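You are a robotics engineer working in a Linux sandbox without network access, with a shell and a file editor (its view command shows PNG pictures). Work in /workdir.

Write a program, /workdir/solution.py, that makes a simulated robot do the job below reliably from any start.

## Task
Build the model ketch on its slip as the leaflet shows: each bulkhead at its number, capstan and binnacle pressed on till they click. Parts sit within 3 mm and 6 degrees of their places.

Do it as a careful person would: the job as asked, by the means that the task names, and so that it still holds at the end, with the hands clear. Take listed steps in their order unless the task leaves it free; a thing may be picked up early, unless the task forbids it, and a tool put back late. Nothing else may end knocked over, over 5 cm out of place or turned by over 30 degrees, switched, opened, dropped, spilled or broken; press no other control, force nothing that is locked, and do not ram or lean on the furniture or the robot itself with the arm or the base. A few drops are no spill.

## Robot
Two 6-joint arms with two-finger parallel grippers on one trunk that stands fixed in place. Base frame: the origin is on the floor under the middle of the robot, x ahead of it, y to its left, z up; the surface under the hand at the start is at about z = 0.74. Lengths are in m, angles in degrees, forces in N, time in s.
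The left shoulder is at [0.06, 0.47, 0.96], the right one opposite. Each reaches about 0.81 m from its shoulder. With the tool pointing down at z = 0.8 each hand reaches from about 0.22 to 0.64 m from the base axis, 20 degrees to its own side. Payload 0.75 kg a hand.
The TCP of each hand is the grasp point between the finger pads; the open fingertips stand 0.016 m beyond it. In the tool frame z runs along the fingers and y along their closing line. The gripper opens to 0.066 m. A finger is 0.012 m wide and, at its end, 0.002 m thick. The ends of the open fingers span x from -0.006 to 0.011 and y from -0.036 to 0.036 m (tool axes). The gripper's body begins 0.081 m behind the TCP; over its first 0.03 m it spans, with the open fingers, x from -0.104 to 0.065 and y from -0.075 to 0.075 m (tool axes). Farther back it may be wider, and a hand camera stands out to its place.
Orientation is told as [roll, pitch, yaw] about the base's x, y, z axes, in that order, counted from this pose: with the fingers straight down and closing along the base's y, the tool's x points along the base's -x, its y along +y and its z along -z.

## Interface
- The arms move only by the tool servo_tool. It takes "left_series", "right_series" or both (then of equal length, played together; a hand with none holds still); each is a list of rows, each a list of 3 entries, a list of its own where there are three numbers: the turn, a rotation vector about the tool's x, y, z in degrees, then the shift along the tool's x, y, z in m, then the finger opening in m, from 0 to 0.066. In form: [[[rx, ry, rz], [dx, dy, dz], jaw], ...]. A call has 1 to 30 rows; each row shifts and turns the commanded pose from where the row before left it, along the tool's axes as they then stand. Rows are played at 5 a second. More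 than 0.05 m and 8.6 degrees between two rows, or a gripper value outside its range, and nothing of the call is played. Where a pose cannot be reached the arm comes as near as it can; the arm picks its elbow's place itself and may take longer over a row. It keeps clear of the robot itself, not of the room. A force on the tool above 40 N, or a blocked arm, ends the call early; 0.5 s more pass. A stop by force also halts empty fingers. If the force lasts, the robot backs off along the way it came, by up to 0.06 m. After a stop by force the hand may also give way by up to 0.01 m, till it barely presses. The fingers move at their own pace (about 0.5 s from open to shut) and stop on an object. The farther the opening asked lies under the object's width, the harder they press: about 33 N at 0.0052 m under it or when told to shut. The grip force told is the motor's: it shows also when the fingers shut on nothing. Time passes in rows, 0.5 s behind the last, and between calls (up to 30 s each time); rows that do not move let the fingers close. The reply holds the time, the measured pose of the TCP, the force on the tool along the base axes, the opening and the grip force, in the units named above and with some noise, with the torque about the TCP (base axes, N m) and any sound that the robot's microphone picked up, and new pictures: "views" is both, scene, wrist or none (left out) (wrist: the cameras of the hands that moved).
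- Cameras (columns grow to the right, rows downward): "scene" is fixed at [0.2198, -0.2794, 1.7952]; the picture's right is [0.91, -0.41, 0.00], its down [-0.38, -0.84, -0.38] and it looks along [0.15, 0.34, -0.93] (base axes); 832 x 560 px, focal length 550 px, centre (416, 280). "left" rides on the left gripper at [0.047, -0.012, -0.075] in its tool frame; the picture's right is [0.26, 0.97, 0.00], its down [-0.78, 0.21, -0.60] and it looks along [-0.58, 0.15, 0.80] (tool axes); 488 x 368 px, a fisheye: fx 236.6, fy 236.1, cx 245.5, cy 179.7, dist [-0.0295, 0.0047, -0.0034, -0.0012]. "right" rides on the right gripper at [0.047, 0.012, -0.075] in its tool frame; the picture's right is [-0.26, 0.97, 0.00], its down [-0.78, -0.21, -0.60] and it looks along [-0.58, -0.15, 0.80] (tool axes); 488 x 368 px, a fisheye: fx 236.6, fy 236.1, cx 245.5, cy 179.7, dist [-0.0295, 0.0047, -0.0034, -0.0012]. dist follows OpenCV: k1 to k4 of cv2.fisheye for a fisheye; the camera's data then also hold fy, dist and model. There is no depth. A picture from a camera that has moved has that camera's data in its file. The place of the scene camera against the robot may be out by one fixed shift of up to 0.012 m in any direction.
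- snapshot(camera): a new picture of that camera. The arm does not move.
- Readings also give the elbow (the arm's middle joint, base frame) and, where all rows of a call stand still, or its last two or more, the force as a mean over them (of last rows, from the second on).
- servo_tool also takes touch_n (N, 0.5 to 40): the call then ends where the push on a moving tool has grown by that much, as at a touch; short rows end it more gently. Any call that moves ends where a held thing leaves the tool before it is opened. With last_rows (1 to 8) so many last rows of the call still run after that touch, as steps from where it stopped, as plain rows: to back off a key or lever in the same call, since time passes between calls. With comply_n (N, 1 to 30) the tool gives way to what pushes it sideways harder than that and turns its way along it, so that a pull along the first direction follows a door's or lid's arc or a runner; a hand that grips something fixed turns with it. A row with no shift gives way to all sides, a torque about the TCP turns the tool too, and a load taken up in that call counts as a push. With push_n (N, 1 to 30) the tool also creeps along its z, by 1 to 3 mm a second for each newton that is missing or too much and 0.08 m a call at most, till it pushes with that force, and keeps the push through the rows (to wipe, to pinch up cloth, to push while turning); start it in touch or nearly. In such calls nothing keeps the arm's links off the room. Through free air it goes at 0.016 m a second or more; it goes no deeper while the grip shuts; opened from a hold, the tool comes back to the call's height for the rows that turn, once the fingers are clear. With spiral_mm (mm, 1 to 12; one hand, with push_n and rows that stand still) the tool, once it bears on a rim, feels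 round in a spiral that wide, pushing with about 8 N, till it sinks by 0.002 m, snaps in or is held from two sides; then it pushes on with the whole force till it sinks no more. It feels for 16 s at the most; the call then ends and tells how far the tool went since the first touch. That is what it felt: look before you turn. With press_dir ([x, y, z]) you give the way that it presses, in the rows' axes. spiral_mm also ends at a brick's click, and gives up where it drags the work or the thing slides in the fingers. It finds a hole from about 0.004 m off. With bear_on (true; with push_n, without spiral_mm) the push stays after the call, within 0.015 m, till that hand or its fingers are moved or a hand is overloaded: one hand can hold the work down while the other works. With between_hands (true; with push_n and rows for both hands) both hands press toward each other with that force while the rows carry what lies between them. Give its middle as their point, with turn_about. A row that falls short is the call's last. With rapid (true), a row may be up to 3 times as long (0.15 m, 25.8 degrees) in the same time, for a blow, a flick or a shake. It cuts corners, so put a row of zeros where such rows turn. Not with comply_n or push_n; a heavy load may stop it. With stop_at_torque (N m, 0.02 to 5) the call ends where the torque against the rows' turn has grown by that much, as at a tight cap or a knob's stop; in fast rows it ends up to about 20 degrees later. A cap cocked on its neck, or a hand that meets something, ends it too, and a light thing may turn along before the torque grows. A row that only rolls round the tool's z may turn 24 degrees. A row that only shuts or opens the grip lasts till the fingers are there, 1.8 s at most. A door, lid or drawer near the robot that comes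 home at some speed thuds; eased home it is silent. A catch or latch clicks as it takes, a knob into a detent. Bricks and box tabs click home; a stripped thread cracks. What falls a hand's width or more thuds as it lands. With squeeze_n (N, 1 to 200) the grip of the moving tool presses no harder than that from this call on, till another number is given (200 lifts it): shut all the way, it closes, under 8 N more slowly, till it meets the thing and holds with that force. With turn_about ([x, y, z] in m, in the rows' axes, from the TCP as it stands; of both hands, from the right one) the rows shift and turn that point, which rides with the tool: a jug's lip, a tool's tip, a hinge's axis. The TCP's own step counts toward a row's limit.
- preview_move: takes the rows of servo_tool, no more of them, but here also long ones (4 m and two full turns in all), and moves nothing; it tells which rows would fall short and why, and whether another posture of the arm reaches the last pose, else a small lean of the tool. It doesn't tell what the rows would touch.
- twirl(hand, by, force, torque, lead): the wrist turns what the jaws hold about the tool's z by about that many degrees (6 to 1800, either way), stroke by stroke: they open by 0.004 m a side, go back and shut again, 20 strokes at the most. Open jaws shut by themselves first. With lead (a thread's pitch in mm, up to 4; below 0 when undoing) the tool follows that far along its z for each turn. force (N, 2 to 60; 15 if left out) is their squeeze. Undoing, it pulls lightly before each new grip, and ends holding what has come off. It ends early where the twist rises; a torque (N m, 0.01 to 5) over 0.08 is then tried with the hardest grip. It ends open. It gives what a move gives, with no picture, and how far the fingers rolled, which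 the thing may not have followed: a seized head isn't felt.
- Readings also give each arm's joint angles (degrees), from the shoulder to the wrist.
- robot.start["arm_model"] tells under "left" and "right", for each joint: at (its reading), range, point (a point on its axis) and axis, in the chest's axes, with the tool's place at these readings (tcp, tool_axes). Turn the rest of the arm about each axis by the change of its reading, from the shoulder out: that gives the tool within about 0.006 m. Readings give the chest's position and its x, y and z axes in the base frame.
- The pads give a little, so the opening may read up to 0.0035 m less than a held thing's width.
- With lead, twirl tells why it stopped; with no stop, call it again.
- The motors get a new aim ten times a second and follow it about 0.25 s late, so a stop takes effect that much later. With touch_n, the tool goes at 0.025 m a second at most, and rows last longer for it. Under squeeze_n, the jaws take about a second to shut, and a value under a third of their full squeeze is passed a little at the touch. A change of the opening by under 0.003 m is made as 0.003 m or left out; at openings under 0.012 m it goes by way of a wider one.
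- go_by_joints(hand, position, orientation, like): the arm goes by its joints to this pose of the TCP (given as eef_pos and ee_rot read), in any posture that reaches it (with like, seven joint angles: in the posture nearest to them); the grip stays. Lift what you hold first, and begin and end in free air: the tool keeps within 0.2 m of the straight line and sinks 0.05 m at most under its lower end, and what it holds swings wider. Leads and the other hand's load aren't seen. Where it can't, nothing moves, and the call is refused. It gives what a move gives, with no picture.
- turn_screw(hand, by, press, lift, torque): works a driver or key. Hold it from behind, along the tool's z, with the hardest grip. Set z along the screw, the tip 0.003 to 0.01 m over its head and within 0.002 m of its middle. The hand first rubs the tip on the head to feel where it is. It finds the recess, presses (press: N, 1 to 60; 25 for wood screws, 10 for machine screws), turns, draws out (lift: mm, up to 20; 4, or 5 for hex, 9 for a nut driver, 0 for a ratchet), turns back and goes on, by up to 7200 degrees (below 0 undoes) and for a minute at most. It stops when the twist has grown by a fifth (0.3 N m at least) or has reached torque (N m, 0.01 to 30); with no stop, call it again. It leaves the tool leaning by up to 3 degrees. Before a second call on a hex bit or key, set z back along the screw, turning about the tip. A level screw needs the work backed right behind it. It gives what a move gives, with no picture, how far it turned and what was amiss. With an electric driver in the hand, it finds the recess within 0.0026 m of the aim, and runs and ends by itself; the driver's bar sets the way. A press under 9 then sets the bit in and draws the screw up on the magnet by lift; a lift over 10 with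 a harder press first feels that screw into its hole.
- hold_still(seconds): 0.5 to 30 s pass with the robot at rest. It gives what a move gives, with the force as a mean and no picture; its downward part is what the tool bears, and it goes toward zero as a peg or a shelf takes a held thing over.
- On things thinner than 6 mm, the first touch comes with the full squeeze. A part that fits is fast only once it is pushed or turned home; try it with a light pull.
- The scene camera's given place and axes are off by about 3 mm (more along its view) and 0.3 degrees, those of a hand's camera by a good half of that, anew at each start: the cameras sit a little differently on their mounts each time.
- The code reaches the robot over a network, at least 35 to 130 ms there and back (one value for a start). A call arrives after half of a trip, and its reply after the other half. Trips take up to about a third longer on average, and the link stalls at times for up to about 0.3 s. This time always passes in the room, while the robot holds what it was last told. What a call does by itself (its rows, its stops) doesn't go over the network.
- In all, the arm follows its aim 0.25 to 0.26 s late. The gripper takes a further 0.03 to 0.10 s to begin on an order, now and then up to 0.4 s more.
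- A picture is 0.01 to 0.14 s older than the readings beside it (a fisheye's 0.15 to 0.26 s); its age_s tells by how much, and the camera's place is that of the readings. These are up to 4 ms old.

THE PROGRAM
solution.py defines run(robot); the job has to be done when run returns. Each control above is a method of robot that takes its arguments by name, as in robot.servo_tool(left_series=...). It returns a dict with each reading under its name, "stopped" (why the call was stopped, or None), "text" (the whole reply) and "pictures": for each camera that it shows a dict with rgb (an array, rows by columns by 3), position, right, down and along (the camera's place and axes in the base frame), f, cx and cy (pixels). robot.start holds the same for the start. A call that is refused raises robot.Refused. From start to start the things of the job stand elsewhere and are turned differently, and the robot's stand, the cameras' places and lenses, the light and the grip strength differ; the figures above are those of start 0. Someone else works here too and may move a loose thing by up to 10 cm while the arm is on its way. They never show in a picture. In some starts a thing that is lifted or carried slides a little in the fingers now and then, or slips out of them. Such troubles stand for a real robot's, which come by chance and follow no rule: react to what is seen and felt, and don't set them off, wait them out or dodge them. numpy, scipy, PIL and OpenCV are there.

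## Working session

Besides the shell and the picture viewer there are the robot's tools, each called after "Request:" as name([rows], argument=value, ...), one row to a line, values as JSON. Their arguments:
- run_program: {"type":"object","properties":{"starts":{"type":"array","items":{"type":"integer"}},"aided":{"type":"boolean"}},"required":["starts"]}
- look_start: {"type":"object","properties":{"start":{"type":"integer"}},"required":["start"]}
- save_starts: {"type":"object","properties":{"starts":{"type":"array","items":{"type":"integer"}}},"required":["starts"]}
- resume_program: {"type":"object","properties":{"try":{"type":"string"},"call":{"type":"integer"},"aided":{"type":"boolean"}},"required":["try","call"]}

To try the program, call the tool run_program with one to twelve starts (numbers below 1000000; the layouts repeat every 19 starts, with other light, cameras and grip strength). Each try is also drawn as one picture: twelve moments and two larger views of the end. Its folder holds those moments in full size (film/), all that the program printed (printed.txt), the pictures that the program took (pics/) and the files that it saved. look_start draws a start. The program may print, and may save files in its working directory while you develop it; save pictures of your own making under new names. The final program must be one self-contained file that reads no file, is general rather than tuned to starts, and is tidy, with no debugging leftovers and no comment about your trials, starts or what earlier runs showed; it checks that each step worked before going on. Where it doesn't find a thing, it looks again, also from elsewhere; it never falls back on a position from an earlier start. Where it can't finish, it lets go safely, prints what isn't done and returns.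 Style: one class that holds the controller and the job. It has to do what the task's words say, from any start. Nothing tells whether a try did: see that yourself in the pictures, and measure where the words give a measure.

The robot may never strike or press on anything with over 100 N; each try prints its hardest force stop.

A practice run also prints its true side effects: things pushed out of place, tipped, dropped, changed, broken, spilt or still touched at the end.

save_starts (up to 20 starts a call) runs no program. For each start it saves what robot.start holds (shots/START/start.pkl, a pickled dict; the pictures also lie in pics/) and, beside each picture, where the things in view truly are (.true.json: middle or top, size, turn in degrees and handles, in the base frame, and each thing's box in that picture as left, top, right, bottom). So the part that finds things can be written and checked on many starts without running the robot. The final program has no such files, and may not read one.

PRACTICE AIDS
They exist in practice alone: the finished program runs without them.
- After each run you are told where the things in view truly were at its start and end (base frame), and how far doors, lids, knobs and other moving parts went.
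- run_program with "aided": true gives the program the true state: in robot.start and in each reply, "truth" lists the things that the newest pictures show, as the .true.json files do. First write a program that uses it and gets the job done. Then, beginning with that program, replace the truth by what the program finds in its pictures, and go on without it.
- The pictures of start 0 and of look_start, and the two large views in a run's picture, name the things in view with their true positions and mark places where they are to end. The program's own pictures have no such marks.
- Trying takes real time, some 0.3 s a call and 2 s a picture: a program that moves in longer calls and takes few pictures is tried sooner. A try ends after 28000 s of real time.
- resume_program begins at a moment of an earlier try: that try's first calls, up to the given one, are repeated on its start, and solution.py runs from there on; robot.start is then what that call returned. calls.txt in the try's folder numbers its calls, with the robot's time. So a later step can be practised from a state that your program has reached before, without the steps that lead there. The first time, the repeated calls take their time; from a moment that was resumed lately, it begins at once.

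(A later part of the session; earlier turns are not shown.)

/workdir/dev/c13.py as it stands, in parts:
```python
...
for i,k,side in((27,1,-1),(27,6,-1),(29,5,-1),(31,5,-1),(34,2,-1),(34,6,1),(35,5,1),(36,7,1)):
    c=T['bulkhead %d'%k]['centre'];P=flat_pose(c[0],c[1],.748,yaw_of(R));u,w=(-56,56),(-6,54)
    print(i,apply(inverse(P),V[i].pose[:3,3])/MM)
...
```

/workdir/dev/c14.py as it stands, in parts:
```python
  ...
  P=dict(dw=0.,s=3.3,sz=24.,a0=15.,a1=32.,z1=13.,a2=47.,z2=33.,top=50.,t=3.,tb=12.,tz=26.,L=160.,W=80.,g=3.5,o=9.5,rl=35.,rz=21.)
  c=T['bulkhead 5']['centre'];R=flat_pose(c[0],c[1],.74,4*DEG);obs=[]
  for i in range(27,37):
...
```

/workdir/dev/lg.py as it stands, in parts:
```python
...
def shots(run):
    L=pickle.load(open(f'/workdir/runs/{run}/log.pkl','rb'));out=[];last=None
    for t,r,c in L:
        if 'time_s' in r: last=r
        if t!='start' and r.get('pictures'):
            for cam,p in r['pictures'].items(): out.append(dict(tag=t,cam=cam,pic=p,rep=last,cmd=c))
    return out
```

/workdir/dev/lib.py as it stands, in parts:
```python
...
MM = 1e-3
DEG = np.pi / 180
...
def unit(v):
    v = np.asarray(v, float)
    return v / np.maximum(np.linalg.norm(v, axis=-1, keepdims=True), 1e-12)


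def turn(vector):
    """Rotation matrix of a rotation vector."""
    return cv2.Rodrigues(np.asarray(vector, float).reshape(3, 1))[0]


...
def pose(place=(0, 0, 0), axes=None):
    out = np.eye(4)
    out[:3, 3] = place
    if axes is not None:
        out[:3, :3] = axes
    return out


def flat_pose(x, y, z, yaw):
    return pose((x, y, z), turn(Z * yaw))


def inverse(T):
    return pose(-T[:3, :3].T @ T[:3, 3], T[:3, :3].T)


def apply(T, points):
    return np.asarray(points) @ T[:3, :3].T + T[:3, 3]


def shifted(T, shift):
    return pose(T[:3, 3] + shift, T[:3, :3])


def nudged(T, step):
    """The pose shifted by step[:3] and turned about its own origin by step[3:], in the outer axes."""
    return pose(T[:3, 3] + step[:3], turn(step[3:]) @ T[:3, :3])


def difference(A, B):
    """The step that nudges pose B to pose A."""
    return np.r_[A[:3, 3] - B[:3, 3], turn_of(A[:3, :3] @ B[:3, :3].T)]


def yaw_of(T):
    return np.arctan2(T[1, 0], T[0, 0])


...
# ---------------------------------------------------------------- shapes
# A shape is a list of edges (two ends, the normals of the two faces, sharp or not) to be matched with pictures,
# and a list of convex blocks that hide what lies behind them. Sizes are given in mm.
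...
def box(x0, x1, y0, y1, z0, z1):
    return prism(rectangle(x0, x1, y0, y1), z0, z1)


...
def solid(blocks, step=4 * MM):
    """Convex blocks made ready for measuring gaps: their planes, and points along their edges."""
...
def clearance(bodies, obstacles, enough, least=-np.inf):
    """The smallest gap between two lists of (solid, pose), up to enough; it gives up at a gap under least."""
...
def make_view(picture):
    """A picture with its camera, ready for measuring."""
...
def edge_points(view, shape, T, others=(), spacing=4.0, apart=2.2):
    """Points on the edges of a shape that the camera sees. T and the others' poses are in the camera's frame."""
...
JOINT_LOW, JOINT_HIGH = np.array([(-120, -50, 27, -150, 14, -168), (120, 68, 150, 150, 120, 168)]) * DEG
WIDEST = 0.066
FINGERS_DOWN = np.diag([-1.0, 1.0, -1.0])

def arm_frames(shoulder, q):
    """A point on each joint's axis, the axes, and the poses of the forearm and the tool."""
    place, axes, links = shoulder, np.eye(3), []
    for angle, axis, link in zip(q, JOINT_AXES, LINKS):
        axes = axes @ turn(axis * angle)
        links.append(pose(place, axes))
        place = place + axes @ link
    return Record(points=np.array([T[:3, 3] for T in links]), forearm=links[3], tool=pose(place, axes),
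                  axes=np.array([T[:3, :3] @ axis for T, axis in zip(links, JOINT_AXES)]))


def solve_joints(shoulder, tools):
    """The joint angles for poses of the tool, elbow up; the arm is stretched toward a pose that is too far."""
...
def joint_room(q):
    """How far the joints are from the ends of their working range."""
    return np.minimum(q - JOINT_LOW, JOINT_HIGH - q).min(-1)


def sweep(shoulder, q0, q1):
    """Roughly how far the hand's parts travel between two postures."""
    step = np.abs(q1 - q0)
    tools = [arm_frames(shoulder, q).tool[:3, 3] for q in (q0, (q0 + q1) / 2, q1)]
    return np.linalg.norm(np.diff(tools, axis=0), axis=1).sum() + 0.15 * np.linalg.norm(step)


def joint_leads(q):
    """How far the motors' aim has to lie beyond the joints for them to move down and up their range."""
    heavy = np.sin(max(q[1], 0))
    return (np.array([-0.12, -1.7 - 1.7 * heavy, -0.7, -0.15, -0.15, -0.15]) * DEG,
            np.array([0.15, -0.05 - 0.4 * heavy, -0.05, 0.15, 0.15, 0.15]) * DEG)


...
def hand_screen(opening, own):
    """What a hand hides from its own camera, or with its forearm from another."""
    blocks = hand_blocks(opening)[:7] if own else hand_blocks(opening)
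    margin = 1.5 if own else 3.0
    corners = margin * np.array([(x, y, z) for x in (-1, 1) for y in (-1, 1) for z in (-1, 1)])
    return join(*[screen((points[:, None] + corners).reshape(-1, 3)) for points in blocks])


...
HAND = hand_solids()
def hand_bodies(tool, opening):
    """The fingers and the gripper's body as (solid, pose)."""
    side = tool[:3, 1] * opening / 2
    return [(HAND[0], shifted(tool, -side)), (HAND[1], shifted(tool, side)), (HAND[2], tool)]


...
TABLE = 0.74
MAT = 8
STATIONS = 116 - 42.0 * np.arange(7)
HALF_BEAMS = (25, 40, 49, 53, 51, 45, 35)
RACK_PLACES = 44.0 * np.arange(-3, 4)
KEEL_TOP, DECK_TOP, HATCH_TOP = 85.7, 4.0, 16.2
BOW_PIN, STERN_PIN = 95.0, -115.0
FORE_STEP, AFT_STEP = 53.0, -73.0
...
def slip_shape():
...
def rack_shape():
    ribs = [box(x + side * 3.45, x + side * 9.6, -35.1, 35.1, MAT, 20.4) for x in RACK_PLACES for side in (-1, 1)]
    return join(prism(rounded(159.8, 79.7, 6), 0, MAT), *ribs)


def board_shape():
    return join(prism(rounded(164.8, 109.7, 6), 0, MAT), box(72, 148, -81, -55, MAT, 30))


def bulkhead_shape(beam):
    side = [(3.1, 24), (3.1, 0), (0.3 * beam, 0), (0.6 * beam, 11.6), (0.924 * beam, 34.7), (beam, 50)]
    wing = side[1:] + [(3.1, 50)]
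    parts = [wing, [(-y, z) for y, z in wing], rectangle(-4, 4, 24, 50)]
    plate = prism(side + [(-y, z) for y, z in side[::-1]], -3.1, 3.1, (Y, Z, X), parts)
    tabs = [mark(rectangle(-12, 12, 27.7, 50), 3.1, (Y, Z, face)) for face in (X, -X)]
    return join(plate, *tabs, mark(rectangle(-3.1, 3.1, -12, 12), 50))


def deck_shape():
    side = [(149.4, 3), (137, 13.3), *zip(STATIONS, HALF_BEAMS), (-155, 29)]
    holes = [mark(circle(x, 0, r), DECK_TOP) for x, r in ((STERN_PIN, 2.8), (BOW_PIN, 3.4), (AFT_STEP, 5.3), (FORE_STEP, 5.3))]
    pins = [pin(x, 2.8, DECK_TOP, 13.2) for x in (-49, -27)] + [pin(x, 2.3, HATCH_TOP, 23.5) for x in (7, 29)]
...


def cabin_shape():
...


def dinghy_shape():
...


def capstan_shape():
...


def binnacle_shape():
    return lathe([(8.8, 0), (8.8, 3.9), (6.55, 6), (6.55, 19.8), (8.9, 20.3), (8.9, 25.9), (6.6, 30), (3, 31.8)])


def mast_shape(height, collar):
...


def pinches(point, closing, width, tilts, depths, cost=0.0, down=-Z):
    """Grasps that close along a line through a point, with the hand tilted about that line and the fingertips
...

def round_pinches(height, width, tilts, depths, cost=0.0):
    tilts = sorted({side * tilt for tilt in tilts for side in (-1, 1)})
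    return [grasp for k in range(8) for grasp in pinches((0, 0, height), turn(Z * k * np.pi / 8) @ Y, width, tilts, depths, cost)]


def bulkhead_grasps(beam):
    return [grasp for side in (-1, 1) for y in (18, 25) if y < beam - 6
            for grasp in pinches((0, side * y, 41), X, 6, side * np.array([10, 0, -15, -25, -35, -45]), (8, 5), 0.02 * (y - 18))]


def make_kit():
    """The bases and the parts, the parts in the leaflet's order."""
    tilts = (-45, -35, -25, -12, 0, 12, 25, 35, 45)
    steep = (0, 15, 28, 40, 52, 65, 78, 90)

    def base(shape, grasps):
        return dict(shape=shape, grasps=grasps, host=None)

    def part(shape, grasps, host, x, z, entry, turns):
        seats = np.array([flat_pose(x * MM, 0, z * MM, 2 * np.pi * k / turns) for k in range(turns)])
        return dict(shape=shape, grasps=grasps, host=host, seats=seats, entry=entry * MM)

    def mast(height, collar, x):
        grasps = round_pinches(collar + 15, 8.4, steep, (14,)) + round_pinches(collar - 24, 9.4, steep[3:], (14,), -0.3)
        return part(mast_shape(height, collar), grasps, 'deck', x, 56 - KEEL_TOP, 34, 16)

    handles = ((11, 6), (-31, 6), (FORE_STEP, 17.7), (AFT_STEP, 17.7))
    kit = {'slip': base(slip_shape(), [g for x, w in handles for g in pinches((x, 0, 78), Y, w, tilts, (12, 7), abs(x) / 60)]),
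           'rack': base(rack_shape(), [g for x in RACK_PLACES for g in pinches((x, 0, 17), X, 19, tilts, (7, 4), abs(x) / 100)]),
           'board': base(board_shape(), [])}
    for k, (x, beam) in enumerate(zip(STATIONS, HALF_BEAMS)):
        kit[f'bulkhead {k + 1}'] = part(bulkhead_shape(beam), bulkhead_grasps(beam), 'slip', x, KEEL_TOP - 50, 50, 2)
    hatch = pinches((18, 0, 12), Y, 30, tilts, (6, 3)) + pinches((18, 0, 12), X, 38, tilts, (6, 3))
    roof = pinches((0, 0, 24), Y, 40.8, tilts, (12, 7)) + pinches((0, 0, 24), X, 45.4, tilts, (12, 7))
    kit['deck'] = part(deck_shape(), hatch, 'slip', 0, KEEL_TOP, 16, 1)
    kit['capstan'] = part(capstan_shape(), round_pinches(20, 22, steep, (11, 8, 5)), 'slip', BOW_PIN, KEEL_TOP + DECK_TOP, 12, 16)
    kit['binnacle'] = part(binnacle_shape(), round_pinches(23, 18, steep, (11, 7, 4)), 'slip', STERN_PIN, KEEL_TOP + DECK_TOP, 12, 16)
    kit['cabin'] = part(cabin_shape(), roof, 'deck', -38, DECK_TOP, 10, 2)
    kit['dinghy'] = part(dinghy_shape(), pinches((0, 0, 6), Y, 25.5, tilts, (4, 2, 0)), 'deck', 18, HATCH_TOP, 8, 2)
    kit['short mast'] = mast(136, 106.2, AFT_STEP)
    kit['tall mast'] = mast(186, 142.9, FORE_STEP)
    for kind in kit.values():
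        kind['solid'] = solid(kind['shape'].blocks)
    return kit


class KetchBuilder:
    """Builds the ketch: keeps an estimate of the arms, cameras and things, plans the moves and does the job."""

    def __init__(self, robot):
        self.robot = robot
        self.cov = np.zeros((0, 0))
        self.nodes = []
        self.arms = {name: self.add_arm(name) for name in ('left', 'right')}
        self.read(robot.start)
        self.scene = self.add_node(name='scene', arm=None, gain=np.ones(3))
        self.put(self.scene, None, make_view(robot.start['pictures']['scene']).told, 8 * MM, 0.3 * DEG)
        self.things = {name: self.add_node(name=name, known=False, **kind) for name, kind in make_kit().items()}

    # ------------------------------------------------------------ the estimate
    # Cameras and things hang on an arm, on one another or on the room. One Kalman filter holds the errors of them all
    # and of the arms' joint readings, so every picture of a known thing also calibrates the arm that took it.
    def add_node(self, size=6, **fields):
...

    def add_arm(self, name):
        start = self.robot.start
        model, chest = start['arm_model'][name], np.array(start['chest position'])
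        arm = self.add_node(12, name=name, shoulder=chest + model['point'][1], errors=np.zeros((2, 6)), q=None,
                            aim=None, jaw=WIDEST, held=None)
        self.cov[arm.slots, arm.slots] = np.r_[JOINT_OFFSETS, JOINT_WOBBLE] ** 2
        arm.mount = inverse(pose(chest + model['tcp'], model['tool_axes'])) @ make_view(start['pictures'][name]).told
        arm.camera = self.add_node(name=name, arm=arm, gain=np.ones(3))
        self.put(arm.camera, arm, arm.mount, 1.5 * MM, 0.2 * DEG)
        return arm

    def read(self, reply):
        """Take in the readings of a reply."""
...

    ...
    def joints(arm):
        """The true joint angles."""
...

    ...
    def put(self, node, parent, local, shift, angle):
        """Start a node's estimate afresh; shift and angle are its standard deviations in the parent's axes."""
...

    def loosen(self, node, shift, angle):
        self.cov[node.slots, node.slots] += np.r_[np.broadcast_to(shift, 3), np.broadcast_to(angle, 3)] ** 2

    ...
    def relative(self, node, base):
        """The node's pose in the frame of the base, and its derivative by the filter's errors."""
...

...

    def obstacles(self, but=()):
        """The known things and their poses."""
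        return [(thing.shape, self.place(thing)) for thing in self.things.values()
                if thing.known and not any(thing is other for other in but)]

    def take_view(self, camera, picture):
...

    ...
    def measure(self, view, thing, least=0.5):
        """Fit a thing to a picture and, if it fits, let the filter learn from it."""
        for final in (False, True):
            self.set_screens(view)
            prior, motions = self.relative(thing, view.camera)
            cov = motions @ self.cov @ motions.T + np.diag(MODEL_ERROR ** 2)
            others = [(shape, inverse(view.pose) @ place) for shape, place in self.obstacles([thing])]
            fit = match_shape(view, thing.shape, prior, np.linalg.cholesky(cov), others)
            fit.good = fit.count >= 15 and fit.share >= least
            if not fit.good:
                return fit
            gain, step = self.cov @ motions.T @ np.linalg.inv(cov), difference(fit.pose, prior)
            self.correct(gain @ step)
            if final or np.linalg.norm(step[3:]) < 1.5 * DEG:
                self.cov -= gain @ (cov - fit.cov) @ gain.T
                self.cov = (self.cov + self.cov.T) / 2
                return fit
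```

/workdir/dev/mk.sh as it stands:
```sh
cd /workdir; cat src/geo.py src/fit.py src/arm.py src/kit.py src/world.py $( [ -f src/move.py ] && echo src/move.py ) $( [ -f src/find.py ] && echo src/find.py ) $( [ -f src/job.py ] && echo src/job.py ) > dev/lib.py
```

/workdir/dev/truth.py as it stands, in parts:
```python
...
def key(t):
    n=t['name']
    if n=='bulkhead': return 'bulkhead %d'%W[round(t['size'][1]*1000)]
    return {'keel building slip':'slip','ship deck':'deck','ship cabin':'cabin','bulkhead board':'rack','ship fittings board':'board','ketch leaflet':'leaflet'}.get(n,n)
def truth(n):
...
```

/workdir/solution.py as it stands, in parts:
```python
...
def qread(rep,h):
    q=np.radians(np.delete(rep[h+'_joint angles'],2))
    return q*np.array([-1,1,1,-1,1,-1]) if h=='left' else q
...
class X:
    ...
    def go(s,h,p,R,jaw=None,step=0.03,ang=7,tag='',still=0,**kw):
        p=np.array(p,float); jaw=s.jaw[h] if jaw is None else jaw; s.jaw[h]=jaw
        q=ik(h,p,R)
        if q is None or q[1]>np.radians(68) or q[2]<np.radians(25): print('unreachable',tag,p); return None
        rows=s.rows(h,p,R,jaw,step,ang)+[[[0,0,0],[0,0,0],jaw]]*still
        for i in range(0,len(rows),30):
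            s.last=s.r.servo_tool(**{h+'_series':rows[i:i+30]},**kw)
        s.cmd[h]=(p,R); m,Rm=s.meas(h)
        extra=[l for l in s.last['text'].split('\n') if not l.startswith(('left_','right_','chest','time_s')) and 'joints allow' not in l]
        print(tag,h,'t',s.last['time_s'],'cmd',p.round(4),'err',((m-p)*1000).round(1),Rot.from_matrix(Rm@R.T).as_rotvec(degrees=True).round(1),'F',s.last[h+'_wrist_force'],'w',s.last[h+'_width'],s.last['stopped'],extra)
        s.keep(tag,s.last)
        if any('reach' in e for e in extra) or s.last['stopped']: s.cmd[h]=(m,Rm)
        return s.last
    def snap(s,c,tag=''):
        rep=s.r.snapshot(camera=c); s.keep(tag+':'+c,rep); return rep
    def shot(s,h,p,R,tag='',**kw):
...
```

```bash
cd /workdir && python3 - <<'E'
k=open('src/kit.py').read()
i=k.index('def round_pinches')
k=k[:i]+'''def bulkhead_grasps(beam):
    return [grasp for y in (18, 25) if y < beam - 6
            for grasp in pinches((0, y, 41), X, 6, (10, 0, -15, -25, -35, -45), (8, 5), 0.02 * (y - 18))]


def make_kit():
    """The bases and the parts, the parts in the leaflet's order."""
    tilts, steep = (0, 12, 25, 35, 45), (0, 15, 28, 40, 52, 65, 78, 90)
    both = tilts + tuple(-tilt for tilt in tilts[1:])

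    def kind(shape, grasps, turns=1, host=None, x=0, z=0, entry=0):
        """A thing looks the same in so many turns about its z; a part goes down by entry into its seat on the host."""
        return dict(shape=shape, solid=solid(shape.blocks), grasps=grasps, host=host, seat=pose((x * MM, 0, z * MM)),
                    entry=entry * MM, turns=np.array([flat_pose(0, 0, 0, 2 * np.pi * k / turns) for k in range(turns)]))

    def mast(height, collar, x):
        grasps = pinches((0, 0, collar + 15), Y, 8.4, steep, (12,)) + pinches((0, 0, collar - 24), Y, 9.4, steep[3:], (12,), -0.3)
        return kind(mast_shape(height, collar), grasps, 16, 'deck', x, 56 - KEEL_TOP, 34)

    handles = ((11, 6), (-31, 6), (FORE_STEP, 17.7), (AFT_STEP, 17.7))
    kit = {'slip': kind(slip_shape(), [g for x, w in handles for g in pinches((x, 0, 78), Y, w, both, (12, 7), abs(x) / 60)]),
           'rack': kind(rack_shape(), [g for x in RACK_PLACES for g in pinches((x, 0, 17), X, 19, both, (7, 4), abs(x) / 100)]),
           'board': kind(board_shape(), [])}
    for k, (x, beam) in enumerate(zip(STATIONS, HALF_BEAMS)):
        kit[f'bulkhead {k + 1}'] = kind(bulkhead_shape(beam), bulkhead_grasps(beam), 2, 'slip', x, KEEL_TOP - 50, 50)
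    hatch = pinches((18, 0, 12), Y, 30, both, (6, 3)) + pinches((18, 0, 12), X, 38, both, (6, 3))
    roof = pinches((0, 0, 24), Y, 40.8, tilts, (12, 7)) + pinches((0, 0, 24), X, 45.4, tilts, (12, 7))
    planks = KEEL_TOP + DECK_TOP
    kit['deck'] = kind(deck_shape(), hatch, 1, 'slip', 0, KEEL_TOP, 16)
    kit['capstan'] = kind(capstan_shape(), pinches((0, 0, 20), Y, 22, steep, (11, 8, 5)), 16, 'slip', BOW_PIN, planks, 12)
    kit['binnacle'] = kind(binnacle_shape(), pinches((0, 0, 23), Y, 18, steep, (11, 7, 4)), 16, 'slip', STERN_PIN, planks, 12)
    kit['cabin'] = kind(cabin_shape(), roof, 2, 'deck', -38, DECK_TOP, 10)
    kit['dinghy'] = kind(dinghy_shape(), pinches((0, 0, 6), Y, 25.5, tilts, (4, 2, 0)), 2, 'deck', 18, HATCH_TOP, 8)
    kit['short mast'] = mast(136, 106.2, AFT_STEP)
    kit['tall mast'] = mast(186, 142.9, FORE_STEP)
    return kit
'''
open('src/kit.py','w').write(k)
w=open('src/world.py').read()
w=w.replace('''

class KetchBuilder:''','''

class Trouble(Exception):
    """A step did not work as planned; thing is what has to be looked for again, if anything."""

    def __init__(self, text, thing=None):
        super().__init__(text)
        self.thing = thing


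class KetchBuilder:''')
w=w.replace('''make_kit().items()}
''','''make_kit().items()}
        self.slip, self.rack, self.board, *self.parts = self.things.values()
        self.room = [(solid(box(-500, 1500, -1500, 1500, 0, TABLE / MM).blocks, 9), np.eye(4))]
''')
w=w.replace("aim=None, jaw=WIDEST, held=None)","aim=None, synced=False, jaw=WIDEST, held=None)")
w=w.replace('''    def loosen(self''','''    def hang(self, node, parent, shift, angle):
        """Hang a node on another parent, where it is."""
        self.put(node, parent, inverse(self.place(parent)) @ self.place(node), shift, angle)

    def loosen(self''')
w=w.replace('''    def obstacles(self, but=()):
        """The known things and their poses."""
        return [(thing.shape, self.place(thing)) for thing in self.things.values()
                if thing.known and not any(thing is other for other in but)]
''','''    def known(self, *but):
        return [thing for thing in self.things.values() if thing.known and not any(thing is other for other in but)]
''')
w=w.replace("others = [(shape, inverse(view.pose) @ place) for shape, place in self.obstacles([thing])]","others = [(other.shape, inverse(view.pose) @ self.place(other)) for other in self.known(thing)]")
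w=w.replace("        arm.camera = self.add_node(name=name, arm=arm, gain=np.ones(3))","        arm.camera = self.add_node(name=name, arm=arm, lens=make_view(start['pictures'][name]))")
w=w.replace("self.add_node(name='scene', arm=None, gain=np.ones(3))","self.add_node(name='scene', arm=None)")
w+='''
    def snap(self, camera):
        return self.take_view(camera, self.robot.snapshot(camera=camera.name)['pictures'][camera.name])

    def observe(self, camera, things):
        """Measure things in a new picture; tells for each whether it was seen (None where it is out of sight)."""
        view = self.snap(camera)
        seen = {}
        for thing in things:
            fit = self.measure(view, thing)
            seen[thing.name] = True if fit.good else False if fit.count >= 30 else None
        return seen
'''
open('src/world.py','w').write(w)
E
cat > src/move.py <<'E'

    # ------------------------------------------------------------ moving
    # The joints have friction, so each trails the motors' aim by a lead that depends on the way it last moved.

    def other(self, arm):
        return self.arms['left' if arm.name == 'right' else 'right']

    def play(self, arm, aims, rest=1, stride=0.045, **options):
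        """Lead the motors' aim through these poses, then let the arm come to rest."""
        rows, jaw = [], float(np.clip(arm.jaw, 0, WIDEST))
        for aim in aims:
            step = difference(aim, arm.aim)
            count = int(max(np.linalg.norm(step[:3]) / stride, np.linalg.norm(step[3:]) / (8 * DEG))) + 1
            for _ in range(count):
                shift, angle = (step / count).reshape(2, 3) @ arm.aim[:3, :3]
                rows.append([(angle / DEG).tolist(), shift.tolist(), jaw])
                arm.aim = nudged(arm.aim, step / count)
        rows += [[[0, 0, 0], [0, 0, 0], jaw]] * rest
        for first in range(0, len(rows), 30):
            self.read(self.robot.servo_tool(**{arm.name + '_series': rows[first:first + 30]}, **options))
            if self.reply['stopped'] or 'out of reach' in self.reply['text']:
                arm.aim, arm.synced = arm_frames(arm.shoulder, arm.q).tool, False
                raise Trouble(f"the {arm.name} arm stopped short: {self.reply['stopped'] or 'out of reach'}")

    def sync(self, arm):
        """Rows are steps from the motors' aim, which a move by joints makes known."""
        if not arm.synced:
            arm.aim, arm.synced = arm_frames(arm.shoulder, arm.q + joint_leads(arm.q)[0] / 2).tool, True
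            angles = Rotation.from_matrix(arm.aim[:3, :3] @ FINGERS_DOWN).as_euler('xyz', degrees=True)
            self.read(self.robot.go_by_joints(hand=arm.name, position=arm.aim[:3, 3].tolist(), orientation=angles.tolist(),
                                              like=list(self.reply[arm.name + '_joint angles'])))

    def follow(self, arm, path, **options):
        """Move through true joint angles, with the leads that the joints need."""
        here, lead, aims = self.joints(arm), solve_joints(arm.shoulder, arm.aim) - arm.q, []
        for q in path:
            lead, here = np.clip(lead + 8 * (q - here), *joint_leads(q)), q
            aims.append(arm_frames(arm.shoulder, q - arm.errors.sum(0) + lead).tool)
        self.play(arm, aims, **options)

    def glide(self, arm, *goals, pace=0.012, **options):
        """Move the tool along straight lines, by pace in each row."""
        here, path = self.place(arm), []
        for goal in goals:
            step = difference(goal, here)
            count = int((np.linalg.norm(step[:3]) + 0.15 * np.linalg.norm(step[3:])) / pace) + 1
            path += [nudged(here, step * k / count) for k in range(1, count + 1)] + [goal]
            here = goal
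        self.follow(arm, solve_joints(arm.shoulder, np.array(path)), **options)

    def set_jaw(self, arm, opening, **options):
        if opening != arm.jaw:
            arm.jaw = opening
            self.play(arm, [], rest=2, **options)

    def bodies(self, arm, q=None, opening=None):
        """The hand, the forearm and what the hand holds, as (solid, pose)."""
        frames = arm_frames(arm.shoulder, self.joints(arm) if q is None else q)
        held = [(arm.held.solid, frames.tool @ arm.held.local)] if arm.held else []
        return hand_bodies(frames.tool, arm.width if opening is None else opening) + [(HAND[3], frames.forearm)] + held

    def obstacles(self, *but):
        """The room and the things that no hand holds."""
        held = [arm.held for arm in self.arms.values()]
        return [(thing.solid, self.place(thing)) for thing in self.known(*but, *held)] + self.room

    def rest_joints(self, arm):
        return np.array([np.sign(arm.shoulder[1]) * 25, -12, 115, 0, 72, 0]) * DEG

    def raised(self, arm, q, shift):
        """The posture with the tool shifted, and drawn in as far as it takes to stay within reach."""
        tool = shifted(arm_frames(arm.shoulder, q).tool, shift)
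        inward = -np.array([np.cos(q[0]), np.sin(q[0]), 0])
        postures = solve_joints(arm.shoulder, np.array([shifted(tool, inward * k * 0.02) for k in range(8)]))
        return np.clip(postures[np.argmax(joint_room(postures) > 0)], JOINT_LOW, JOINT_HIGH)

    def find_route(self, arm, end, obstacles, margin=0.022):
        """Postures to pass on the way to the end, with straight moves of the joints between them."""
        start = self.joints(arm)
        tight = [(q, clearance(self.bodies(arm, q), obstacles, margin)) for q in (start, end)]
        tight = [(q, gap) for q, gap in tight if gap < margin]

        def free(q):
            need = min([margin] + [gap - 2 * MM + 0.2 * sweep(arm.shoulder, q, near) for near, gap in tight])
            return clearance(self.bodies(arm, q), obstacles, margin, need) >= need

        def ways_out(q):
            back = -arm_frames(arm.shoulder, q).tool[:3, 2]
            shifts = [Z * 0.04, Z * 0.09, Z * 0.16, Z * 0.24, back * 0.07, back * 0.14, back * 0.1 + Z * 0.1]
            return [self.raised(arm, q, shift) for shift in shifts]

        @lru_cache(maxsize=None)
        def length(a, b):
            return sweep(arm.shoulder, stops[a], stops[b])

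        @lru_cache(maxsize=None)
        def passable(a, b):
            shares = np.linspace(1, 0, int(length(a, b) / 0.02) + 2, endpoint=False)
            return all(free(stops[a] + share * (stops[b] - stops[a])) for k in (0, 2, 1, 3) for share in shares[k::4])

        folded = [np.r_[q[0], self.rest_joints(arm)[1:5], q[5]] for q in (start, end)]
        stops = [start, *ways_out(start), folded[0], folded[1], *ways_out(end), end]
        last, half = len(stops) - 1, len(stops) // 2
        routes = [sorted({0, a, b, last}) for a in range(half) for b in range(half, last + 1)]
        for route in sorted(routes, key=lambda route: sum(map(length, route, route[1:])) + 0.03 * len(route)):
            if all(map(passable, route, route[1:])):
                return [stops[k] for k in route[1:]]
        return None

    def travel(self, arm, goal):
        """Bring the arm to a posture, or its tool to a pose, keeping clear of everything."""
        self.sync(arm)
        end, other = goal if goal.ndim == 1 else solve_joints(arm.shoulder, goal), self.other(arm)
        route = None
        if clearance(self.bodies(arm, end), self.bodies(other), 0.03) >= 0.03:
            route = self.find_route(arm, end, self.obstacles() + self.bodies(other))
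        if route is None and not self.resting(other) and end is not goal:
            self.rest(other)
            route = self.find_route(arm, end, self.obstacles() + self.bodies(other))
        if route is None:
            raise Trouble(f'no free way for the {arm.name} arm')
        here, path = self.joints(arm), []
        for q in route:
            count = int(max(sweep(arm.shoulder, here, q) / 0.045, np.linalg.norm(q - here) / (7 * DEG))) + 2
            path += list(np.linspace(here, q, count + 1)[1:]) + [q]
            here = q
        self.follow(arm, path)

    def resting(self, arm):
        return np.abs(self.joints(arm) - self.rest_joints(arm)).max() < 8 * DEG

    def rest(self, arm):
        if not self.resting(arm):
            self.travel(arm, self.rest_joints(arm))

    # ------------------------------------------------------------ fine moves
    # They come in from above and from one side, so that no joint has to turn back through its friction.

    def tool_for(self, arm, node, goal):
        """The pose of the tool that brings the node, which is the arm or rides on it, to the goal."""
        return goal if node is arm else goal @ inverse(node.local)

    def close_in(self, arm, node, goal, height, angle=0.6 * DEG):
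        """Bring the node to the given height over the goal."""
        tool = self.tool_for(arm, node, goal)
        q, lower = solve_joints(arm.shoulder, np.array([shifted(tool, Z * (height + 0.01)), shifted(tool, Z * height)]))
        outward = np.array([np.cos(q[0]), np.sin(q[0]), 0])
        side = outward * np.sign(lower[2] - q[2]) - np.cross(Z, outward)
        self.glide(arm, shifted(tool, Z * (height + 0.032) + side * 6 * MM), shifted(tool, Z * (height + 0.018) + side * 5 * MM))
        for _ in range(3):
            error = difference(tool, self.place(arm))[3:]
            if np.linalg.norm(error) < angle:
                break
            self.play(arm, [nudged(arm.aim, np.r_[0, 0, 0, error])])
        while self.height(node, goal) > height + 0.4 * MM:
            left = self.height(node, goal) - height
            step = min(left, 3.5 * MM if left > 7 * MM else 2.5 * MM)
            if self.step_down(arm, node, shifted(goal, side * max(0.3 * (left - step - 7 * MM), 0)), step) > 6 * MM:
                raise Trouble(f'the {arm.name} hand met something on its way down')

    def height(self, node, goal):
        return self.place(node)[2, 3] - goal[2, 3]

    def step_down(self, arm, node, goal, step, gain=0.8):
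        """One step down that also steers the node over the goal; tells how far the arm is held back."""
        miss = (goal[:3, 3] - self.place(node)[:3, 3]) * (1, 1, 0)
        self.play(arm, [shifted(arm.aim, gain * miss - Z * step)], rest=0)
        free = arm_frames(arm.shoulder, arm.q + np.r_[0, joint_leads(arm.q)[1][1], -0.4 * DEG, 0, 0, 0]).tool
        return free[2, 3] - arm.aim[2, 3]

    def lower(self, arm, node, goal, push, beyond=1.5 * MM, step=3 * MM, gain=0.6):
        """Go down onto the goal until the arm is held back by push; tells how high the node then is."""
        while self.height(node, goal) > -beyond:
            if self.step_down(arm, node, goal, min(step, self.height(node, goal) + beyond + 0.5 * MM), gain) > push:
                break
        return self.height(node, goal)

    # ------------------------------------------------------------ choosing where to look from

    def viewpoint(self, arm, point, things, sights=(), ranges=(0.13, 0.18, 0.25), avoid=()):
        """A posture from which the arm's camera sees much of the things at the point, and not along the given sights."""
        lens, mount, other = arm.camera.lens, arm.camera.local, self.other(arm)
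        azimuth, rise, reach = (v.ravel() for v in np.meshgrid(np.arange(0, 360, 20) * DEG, np.radians([18, 33, 50, 70]), ranges))
        sight = -np.c_[np.cos(azimuth) * np.cos(rise), np.sin(azimuth) * np.cos(rise), np.sin(rise)]
        ahead = unit(Z * 0.17 - mount[:3, 3])
        own = np.array([unit(np.cross(Y, ahead)), np.cross(ahead, unit(np.cross(Y, ahead))), ahead])
        level = unit(np.cross(Z, sight))
        roll = np.arange(8)[:, None, None] * np.pi / 4
        first = np.cos(roll) * level + np.sin(roll) * np.cross(sight, level)
        tools = np.tile(np.eye(4), (8, len(sight), 1, 1))
        tools[..., :3, :3] = np.stack([first, np.cross(sight, first), np.broadcast_to(sight, first.shape)], -1) @ own
        tools[..., :3, 3] = point - sight * reach[:, None] - tools[..., :3, :3] @ mount[:3, 3]
        q = solve_joints(arm.shoulder, tools)
        cost = 0.15 * np.linalg.norm(q - self.joints(arm), axis=-1) + sum(2.5 * (sight @ s) ** 2 for s in sights)
        cost = np.where(joint_room(q - arm.errors.sum(0)) > 4 * DEG, cost, np.inf)
        obstacles = self.obstacles() + self.bodies(other) + list(avoid)
        shapes = [(thing, thing.shape, self.place(thing)) for thing in self.known()]
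        shapes.append((None, hand_screen(other.width, False), self.place(other)))
        options = []
        for k in np.argsort(cost.min(0) + np.log(reach)):
            rolls = (r for r in np.argsort(cost[:, k]) if np.isfinite(cost[r, k]))
            r = next((r for r in rolls if clearance(self.bodies(arm, q[r, k]), obstacles, 0.03, 0.03) >= 0.03), None)
            if r is not None:
                eye = inverse(tools[r, k] @ mount)
                lens.screens = [(hand_screen(arm.width, True), inverse(mount))]
                worth = 0.0 if things else -np.log(reach[k])
                for thing in things:
                    place = self.place(thing)
                    edges = edge_points(lens, thing.shape, eye @ place, [(s, eye @ T) for t, s, T in shapes if t is not thing], 6)
                    near = np.exp(-(np.linalg.norm(apply(place, edges.points) - point, axis=1) / 0.08) ** 2)
                    worth += np.log(near.sum() + 1)
                options.append((cost[r, k] - worth, r, k))
                if len(options) == 20:
                    break
        return q[min(options)[1:]] if options else None

    def sight(self, camera, point):
        return unit(point - self.place(camera)[:3, 3])

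    def middle(self, thing):
        return apply(self.place(thing), thing.solid.centre)
E
cat > src/job.py <<'E'

    # ------------------------------------------------------------ choosing grasps

    def reach_costs(self, arm, tools, lift):
        """How awkward poses of the tool are for the arm, there and lifted."""
        lifted = tools.copy()
        lifted[..., 2, 3] += lift
        room = joint_room(solve_joints(arm.shoulder, np.array([tools, lifted])) - arm.errors.sum(0)).min(0)
        return np.where(room > 0, 2.5 * np.exp(-np.abs(room) / (10 * DEG)), np.inf)

    @staticmethod
    def gap_cost(tool, width, lift, obstacles):
        """How tight it is for the open hand to come down to a pose."""
        gap, least = 7 * MM, 1.2 * MM
        for height in np.linspace(0, lift, 4):
            gap = clearance(hand_bodies(shifted(tool, Z * height), min(width + 0.013, WIDEST)), obstacles, gap, least)
            if gap < least:
                return np.inf
        return 1.2 * np.exp(-(gap - least) / (1.5 * MM))

    def grasp_costs(self, arms, thing, at, obstacles, lift):
        """The cost for each arm, each turn of the thing and each of its grasps, with the thing at a pose."""
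        tools = at @ thing.turns[:, None] @ np.array([grasp.pose for grasp in thing.grasps])
        costs = np.array([self.reach_costs(arm, tools, lift) for arm in arms])
        for turned, k in zip(*np.nonzero(np.isfinite(costs).any(0))):
            costs[:, turned, k] += self.gap_cost(tools[turned, k], thing.grasps[k].width, 0.045, obstacles)
        return costs

    def seat(self, part):
        return self.place(self.things[part.host]) @ part.seat

    # ------------------------------------------------------------ taking and releasing

    def take(self, arm, thing, grasp):
        """Grip a thing that stands still."""
        self.set_jaw(arm, WIDEST)
        self.travel(arm, shifted(self.place(thing) @ grasp.pose, Z * 0.05))
        self.check(arm.camera, thing)
        goal = self.place(thing) @ grasp.pose
        self.set_jaw(arm, min(grasp.width + 0.014, WIDEST))
        self.close_in(arm, arm, goal, 0.014)
        if self.lower(arm, arm, goal, 5 * MM, 0) > 3 * MM:
            raise Trouble(f'the fingers landed on something by the {thing.name}', thing)
        self.set_jaw(arm, 0.0)
        if abs(arm.width + 1.5 * MM - grasp.width) > 4 * MM:
            raise Trouble(f'the fingers missed the {thing.name}', thing)

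    def check(self, camera, *things):
        chain = []
        for thing in things:
            while thing is not None and not hasattr(thing, 'shoulder'):
                if not any(thing is t for t in chain):
                    chain.insert(0, thing)
                thing = thing.parent
        return self.observe(camera, chain)

    def lift(self, arm, part):
        self.hang(part, arm, 1.5 * MM, 2 * DEG)
        arm.held = part
        here = self.place(arm)
        self.glide(arm, shifted(here, Z * 0.025), pace=0.004)
        self.glide(arm, shifted(here, Z * 0.07))

    def let_go(self, arm, parent):
        part, arm.held = arm.held, None
        self.hang(part, parent, 1.0 * MM, 1.5 * DEG)
        self.set_jaw(arm, min(arm.width + 0.014, WIDEST))
        self.withdraw(arm)

    def withdraw(self, arm):
        here, obstacles = self.place(arm), self.obstacles()
        ways = [unit(Z * share - here[:3, 2] * (1 - share)) for share in (0.5, 0, 1)]
        way = max(ways, key=lambda way: sum(clearance(hand_bodies(shifted(here, way * s), arm.width), obstacles, 0.012)
                                            for s in (0.008, 0.016, 0.03, 0.055)))
        self.glide(arm, shifted(here, way * 0.025), pace=0.005)
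        self.glide(arm, shifted(here, way * 0.055))

    # ------------------------------------------------------------ fitting a part

    def fit(self, arm, part):
        host, helper = self.things[part.host], self.other(arm)
        tools = self.seat(part) @ part.turns @ inverse(part.local)
        obstacles = self.obstacles()
        costs = self.reach_costs(arm, tools, part.entry + 0.04) + [self.gap_cost(tool, arm.width, 0.045, obstacles) for tool in tools]
        if not np.isfinite(costs.min()):
            raise Trouble(f'the {part.name} cannot be fitted as it is held')
        turned = part.turns[np.argmin(costs)]
        self.travel(arm, shifted(tools[np.argmin(costs)], Z * (part.entry + 0.036)))
        point = self.seat(part)[:3, 3] + Z * (part.entry + 0.01)
        avoid = hand_bodies(shifted(tools[np.argmin(costs)], Z * part.entry / 2), WIDEST)
        posture = self.viewpoint(helper, point, [host, part], [self.sight(arm.camera, point)], avoid=avoid)
        self.travel(helper, posture)
        self.loosen(part, 1.5 * MM, 2 * DEG)
        self.loosen(self.slip, (MM, MM, 0), (0, 0, 0.5 * DEG))
        for camera in (helper.camera, arm.camera):
            self.check(camera, part, host)
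        for attempt in range(4):
            self.close_in(arm, part, self.seat(part) @ turned, part.entry + 4 * MM)
            for camera in (helper.camera, arm.camera):
                self.check(camera, part, host)
            error = difference(self.seat(part) @ turned, self.place(part))
            self.note('over seat', error[:3] / MM, error[3:] / DEG)
            if np.linalg.norm(error[:2]) < 0.8 * MM and np.linalg.norm(error[3:]) < 1.2 * DEG:
                break
        height = self.lower(arm, part, self.seat(part) @ turned, 6 * MM)
        self.note('lowered to', height / MM)
        self.check(helper.camera, part, host)
        self.let_go(arm, host)
        self.loosen(self.slip, (MM, MM, 0), (0, 0, 0.5 * DEG))
        for camera in (helper.camera, arm.camera):
            self.check(camera, part, host)
        error = difference(part.seat @ turned, part.local)
        self.note('seated', error[:3] / MM, error[3:] / DEG)

    def mount(self, part):
        arms = list(self.arms.values())
        seat = self.seat(part)
        there = self.grasp_costs(arms, part, seat, self.obstacles(part) + [(part.solid, seat)], part.entry + 0.04)
        here = self.grasp_costs(arms, part, self.place(part), self.obstacles(), 0.07)
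        costs = here + there.min(1, keepdims=True) + [grasp.cost for grasp in part.grasps]
        if not np.isfinite(costs.min()):
            raise Trouble(f'no grasp for the {part.name}')
        a, turned, k = np.unravel_index(np.argmin(costs), costs.shape)
        self.note('grasp', part.name, a, turned, k, costs.min(), here[a, turned, k])
        self.take(arms[a], part, Record(pose=part.turns[turned] @ part.grasps[k].pose, width=part.grasps[k].width))
        self.lift(arms[a], part)
        self.fit(arms[a], part)

    def drag(self, base, goal):
        arms = list(self.arms.values())
        start = self.place(base)
        costs = self.grasp_costs(arms, base, start, self.obstacles(), 0.05) + [grasp.cost for grasp in base.grasps]
        costs += [self.reach_costs(arm, goal @ np.array([[grasp.pose for grasp in base.grasps]]), 0.05) for arm in arms]
        a, _, k = np.unravel_index(np.argmin(costs), costs.shape)
        self.note('drag', a, k, costs.min())
        arm = arms[a]
        self.take(arm, base, base.grasps[k])
        grip = inverse(self.place(base)) @ self.place(arm)
        self.glide(arm, goal @ grip, pace=0.006)
        moved = self.place(arm) @ inverse(grip)
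        self.put(base, None, flat_pose(*moved[:2, 3], TABLE, yaw_of(moved)), (6 * MM, 6 * MM, 0.5 * MM), (0.1 * DEG, 0.1 * DEG, 4 * DEG))
        self.set_jaw(arm, min(arm.width + 0.02, WIDEST))
        self.withdraw(arm)
        self.set_jaw(arm, WIDEST)
        self.check(arm.camera, base)
        self.note('dragged', difference(self.place(base), goal))
E
cat > dev/harness.py <<'E'


import pickle, time, traceback
np.set_printoptions(precision=2, suppress=True, linewidth=200)
WID={50:1,80:2,98:3,106:4,102:5,90:6,70:7}
def tkey(t):
    n=t['name']
    if n=='bulkhead': return 'bulkhead %d'%WID[round(t['size'][1]*1000)]
    return {'keel building slip':'slip','ship deck':'deck','ship cabin':'cabin','bulkhead board':'rack','ship fittings board':'board','ketch leaflet':'leaflet'}.get(n,n)
class Spy:
    def __init__(s,robot): s.r=robot; s.start=robot.start; s.Refused=robot.Refused; s.n=0; s.T={}; s.eat(robot.start); s.dev=None
    def eat(s,rep):
        for t in rep.get('truth',None) or []: s.T[tkey(t)]=t
    def __getattr__(s,name):
        f=getattr(s.r,name)
        def call(**kw):
            rep=f(**kw); s.n+=1; s.eat(rep)
            extra=[l for l in rep['text'].split('\n') if l and not l.startswith(('left_','right_','chest','time_s')) and 'joints allow' not in l] if name!='snapshot' else []
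            if extra or rep.get('stopped'): s.dev.note('REPLY',name,rep.get('stopped'),extra)
            return rep
        return call
class Dev(KetchBuilder):
    def __init__(s,robot):
        s.f=open('log.txt','w'); s.g=open('steps.txt','w'); s.shots=[]; s.t0=time.time(); spy=Spy(robot); spy.dev=s; super().__init__(spy)
    def note(s,*a,file=None):
        print('[%d]'%s.robot.n,*['%.2f'%x if isinstance(x,float) else x for x in a],file=file or s.f,flush=True)
        if not file: s.note(*a,file=s.g)
    def snap(s,camera):
        v=super().snap(camera); v.n=s.robot.n; v.fits={}
        s.shots.append(dict(n=v.n,cam=camera.name,view=v)); return v
    def measure(s,view,thing,*a,**k):
        before=s.relative(thing,view.camera)[0]
        fit=super().measure(view,thing,*a,**k); d=difference(fit.pose,before)
        s.note('   see',view.camera.name,thing.name,'%.2f/%d'%(fit.share,fit.count),'ok' if fit.good else 'BAD','%.1fmm %.1fdeg'%(np.linalg.norm(d[:3])/MM,np.linalg.norm(d[3:])/DEG),file=s.g)
        if hasattr(view,'fits'):
            view.fits[thing.name]=(fit.pose,fit.share,fit.count); view.poses={t.name:inverse(s.place(view.camera))@s.place(t) for t in s.known()}
            view.hands={n:(a.width,inverse(s.place(view.camera))@s.place(a),a.held and a.held.name) for n,a in s.arms.items()}; view.pose=s.place(view.camera)
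        return fit
    def step_down(s,arm,node,goal,step,*a,**k):
        lag=super().step_down(arm,node,goal,step,*a,**k); d=difference(s.place(node),goal)
        s.note('      step',d[:3]/MM,d[3:]/DEG,'lag %.1f'%(lag/MM),'F',s.reply[arm.name+'_wrist_force'],'w %.1f'%(arm.width/MM),file=s.g); return lag
    def save(s):
        out=[]
        for x in s.shots:
            v=x['view']; out.append({k:getattr(v,k) for k in vars(v) if k not in('smooth','screens','camera','colours')}|dict(cam=x['cam']))
        pickle.dump(out,open('shots.pkl','wb')); s.note('calls',s.robot.n,'pictures',len(out),'sim %.0f'%s.reply['time_s'],'real %.0f'%(time.time()-s.t0),'cpu %.0f'%time.process_time())
    def from_truth(s):
        for a in s.arms.values(): s.rest(a)
        v=s.snap(s.scene); T=s.robot.T
        flat=((2*MM,2*MM,.3*MM),(.1*DEG,.1*DEG,1*DEG))
        fp=lambda t,z,dy=0: flat_pose(*t['centre'][:2],z,(t['yaw']+dy)*DEG)
        s.put(s.slip,None,fp(T['slip'],TABLE),*flat); s.put(s.rack,None,fp(T['bulkhead 5'],TABLE),*flat)
        s.put(s.board,None,fp(T['deck'],TABLE)@pose((.002,-.048,0)),*flat)
        for k,n in enumerate([3,6,1,5,7,2,4]): s.put(s.things['bulkhead %d'%n],s.rack,pose((RACK_PLACES[k]*MM,0,MAT*MM)),(.3*MM,1*MM,.2*MM),(.3*DEG,.5*DEG,.3*DEG))
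        s.put(s.things['deck'],None,fp(T['deck'],.748)@pose((.003,0,0)),*flat)
        for n in('short mast','tall mast','cabin','dinghy','capstan','binnacle'):
            t=T[n]; P=fp(t,t['foot_top_z'][0])
            if n=='binnacle' and t['tilt']>60: P=pose(t['centre'],turn(X*90*DEG))@pose((0,0,-.016))
            s.put(s.things[n],None,P,(1.5*MM,1.5*MM,.5*MM),(.5*DEG,.5*DEG,2*DEG))
        for b in(s.slip,s.rack,s.board): s.measure(v,b,.3)
def run(robot):
    d=Dev(robot)
    try: main(d)
    except Exception: d.note(traceback.format_exc())
    d.save(); print('\n'*3000)
E
cat > dev/use.sh <<'E'
cd /workdir; sh dev/mk.sh; cat dev/lib.py dev/harness.py dev/$1.py > solution.py; python3 -m pyflakes solution.py 2>/dev/null | head; python3 -c "import ast;ast.parse(open('solution.py').read())"
E
cat > dev/m1.py <<'E'
def main(d):
    d.from_truth(); L=d.arms['left']; R=d.arms['right']
    for arm,things in((R,[d.slip]),(L,[d.slip]),(L,[d.rack])):
        sights=[]
        for k in range(2):
            p=d.middle(things[0]); d.travel(arm,d.viewpoint(arm,p,things,sights,ranges=(.18,.25))); sights.append(d.sight(arm.camera,p)); d.observe(arm.camera,things)
        d.note(arm.name,arm.errors[0]/DEG)
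        if arm is R: d.rest(R)
    d.drag(d.slip,flat_pose(.35,.10,TABLE,-95*DEG))
    for p in d.parts[:3]: d.mount(p)
E
sh dev/use.sh m1
```

```text
(no output)
```

Request:
run_program(starts=[7], aided=true)

```text
start 7: the program ran to its end; ended at 61 s after 19 calls; force stops 0; side effects: none; picture: runs/013_start7/film.png
truly, at the start (base frame, m): keel building slip middle [0.418, 0.085, 0.791], turned -89.0 degrees; bulkhead middle [0.375, 0.441, 0.773], turned 4.0 degrees; bulkhead middle [0.507, 0.45, 0.773], turned 4.0 degrees; bulkhead middle [0.287, 0.434, 0.773], turned 4.0 degrees; bulkhead middle [0.551, 0.453, 0.773], turned 4.0 degrees; bulkhead middle [0.419, 0.444, 0.773], turned 4.0 degrees; bulkhead middle [0.331, 0.437, 0.773], turned 4.0 degrees; bulkhead middle [0.463, 0.447, 0.773], turned 4.0 degrees; ship deck middle [0.408, -0.215, 0.76], turned -3.0 degrees; ship cabin middle [0.248, -0.35, 0.761], turned 36.0 degrees; dinghy middle [0.354, -0.297, 0.756], turned -179.0 degrees; short mast middle [0.488, -0.336, 0.816], turned -93.0 degrees; tall mast middle [0.538, -0.339, 0.841], turned -93.0 degrees; capstan middle [0.402, -0.297, 0.761], turned -93.0 degrees; binnacle middle [0.453, -0.331, 0.757], turned -89.0 degrees; ship fittings board middle [0.407, -0.263, 0.755], turned -93.0 degrees
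truly, at the end (base frame, m): keel building slip middle [0.418, 0.085, 0.791], turned -89.0 degrees; bulkhead middle [0.375, 0.441, 0.773], turned 4.0 degrees; bulkhead middle [0.507, 0.45, 0.773], turned 4.0 degrees; bulkhead middle [0.287, 0.434, 0.773], turned 4.0 degrees; bulkhead middle [0.551, 0.453, 0.773], turned 4.0 degrees; bulkhead middle [0.419, 0.444, 0.773], turned 4.0 degrees; bulkhead middle [0.331, 0.437, 0.773], turned 4.0 degrees; bulkhead middle [0.463, 0.447, 0.773], turned 4.0 degrees; ship deck middle [0.408, -0.215, 0.76], turned -3.0 degrees; ship cabin middle [0.248, -0.35, 0.761], turned 36.0 degrees; dinghy middle [0.354, -0.297, 0.756], turned -179.0 degrees; short mast middle [0.488, -0.336, 0.816], turned -93.0 degrees; tall mast middle [0.538, -0.339, 0.841], turned -93.0 degrees; capstan middle [0.402, -0.297, 0.761], turned -93.0 degrees; binnacle middle [0.453, -0.331, 0.757], turned -89.0 degrees; bulkhead board middle [0.419, 0.444, 0.75], turned -86.0 degrees
```

```bash
cd /workdir && cat runs/013_start7/steps.txt | cut -c1-220
```

```text
[5]    see scene slip 0.90/293 ok 9.3mm 0.3deg
[5]    see scene rack 0.80/86 ok 2.0mm 0.1deg
[5]    see scene board 0.95/94 ok 2.9mm 0.5deg
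[7]    see right slip 0.76/577 ok 5.9mm 4.3deg
[10]    see right slip 0.79/383 ok 9.3mm 1.2deg
[10] right [ 0.74  0.18  0.26 -2.52 -0.8  -1.69]
[14]    see left slip 0.85/613 ok 11.0mm 4.2deg
[16]    see left slip 0.69/412 ok 5.0mm 0.9deg
[16] left [ 1.72 -0.52  0.13 -4.51  0.22  3.08]
[18]    see left rack 0.78/264 ok 1.5mm 0.4deg
[19] REPLY servo_tool stopped in row 26 (left hand): the arm was blocked; the commanded pose is now the measured one ['the left forearm leant on something, up to 26 N', 'stops so far: 1', 'stopped in row 26 (left hand): 
[19] Traceback (most recent call last):
  File "solution.py", line 1278, in run
    try: main(d)
         ~~~~^^^
  File "solution.py", line 1286, in main
    p=d.middle(things[0]); d.travel(arm,d.viewpoint(arm,p,things,sights,ranges=(.18,.25))); sights.append(d.sight(arm.camera,p)); d.observe(arm.camera,things)
                           ~~~~~~~~^^^^^^^^^^^^^^^^^^^^^^^^^^^^^^^^^^^^^^^^^^^^^^^^^^^^^^^
  File "solution.py", line 975, in travel
    self.follow(arm, path)
    ~~~~~~~~~~~^^^^^^^^^^^
  File "solution.py", line 887, in follow
    self.play(arm, aims, **options)
    ~~~~~~~~~^^^^^^^^^^^^^^^^^^^^^^
  File "solution.py", line 871, in play
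    raise Trouble(f"the {arm.name} arm stopped short: {self.reply['stopped'] or 'out of reach'}")
<run_path>.Trouble: the left arm stopped short: stopped in row 26 (left hand): the arm was blocked; the commanded pose is now the measured one

[19] calls 19 pictures 6 sim 61 real 64 cpu 8
```

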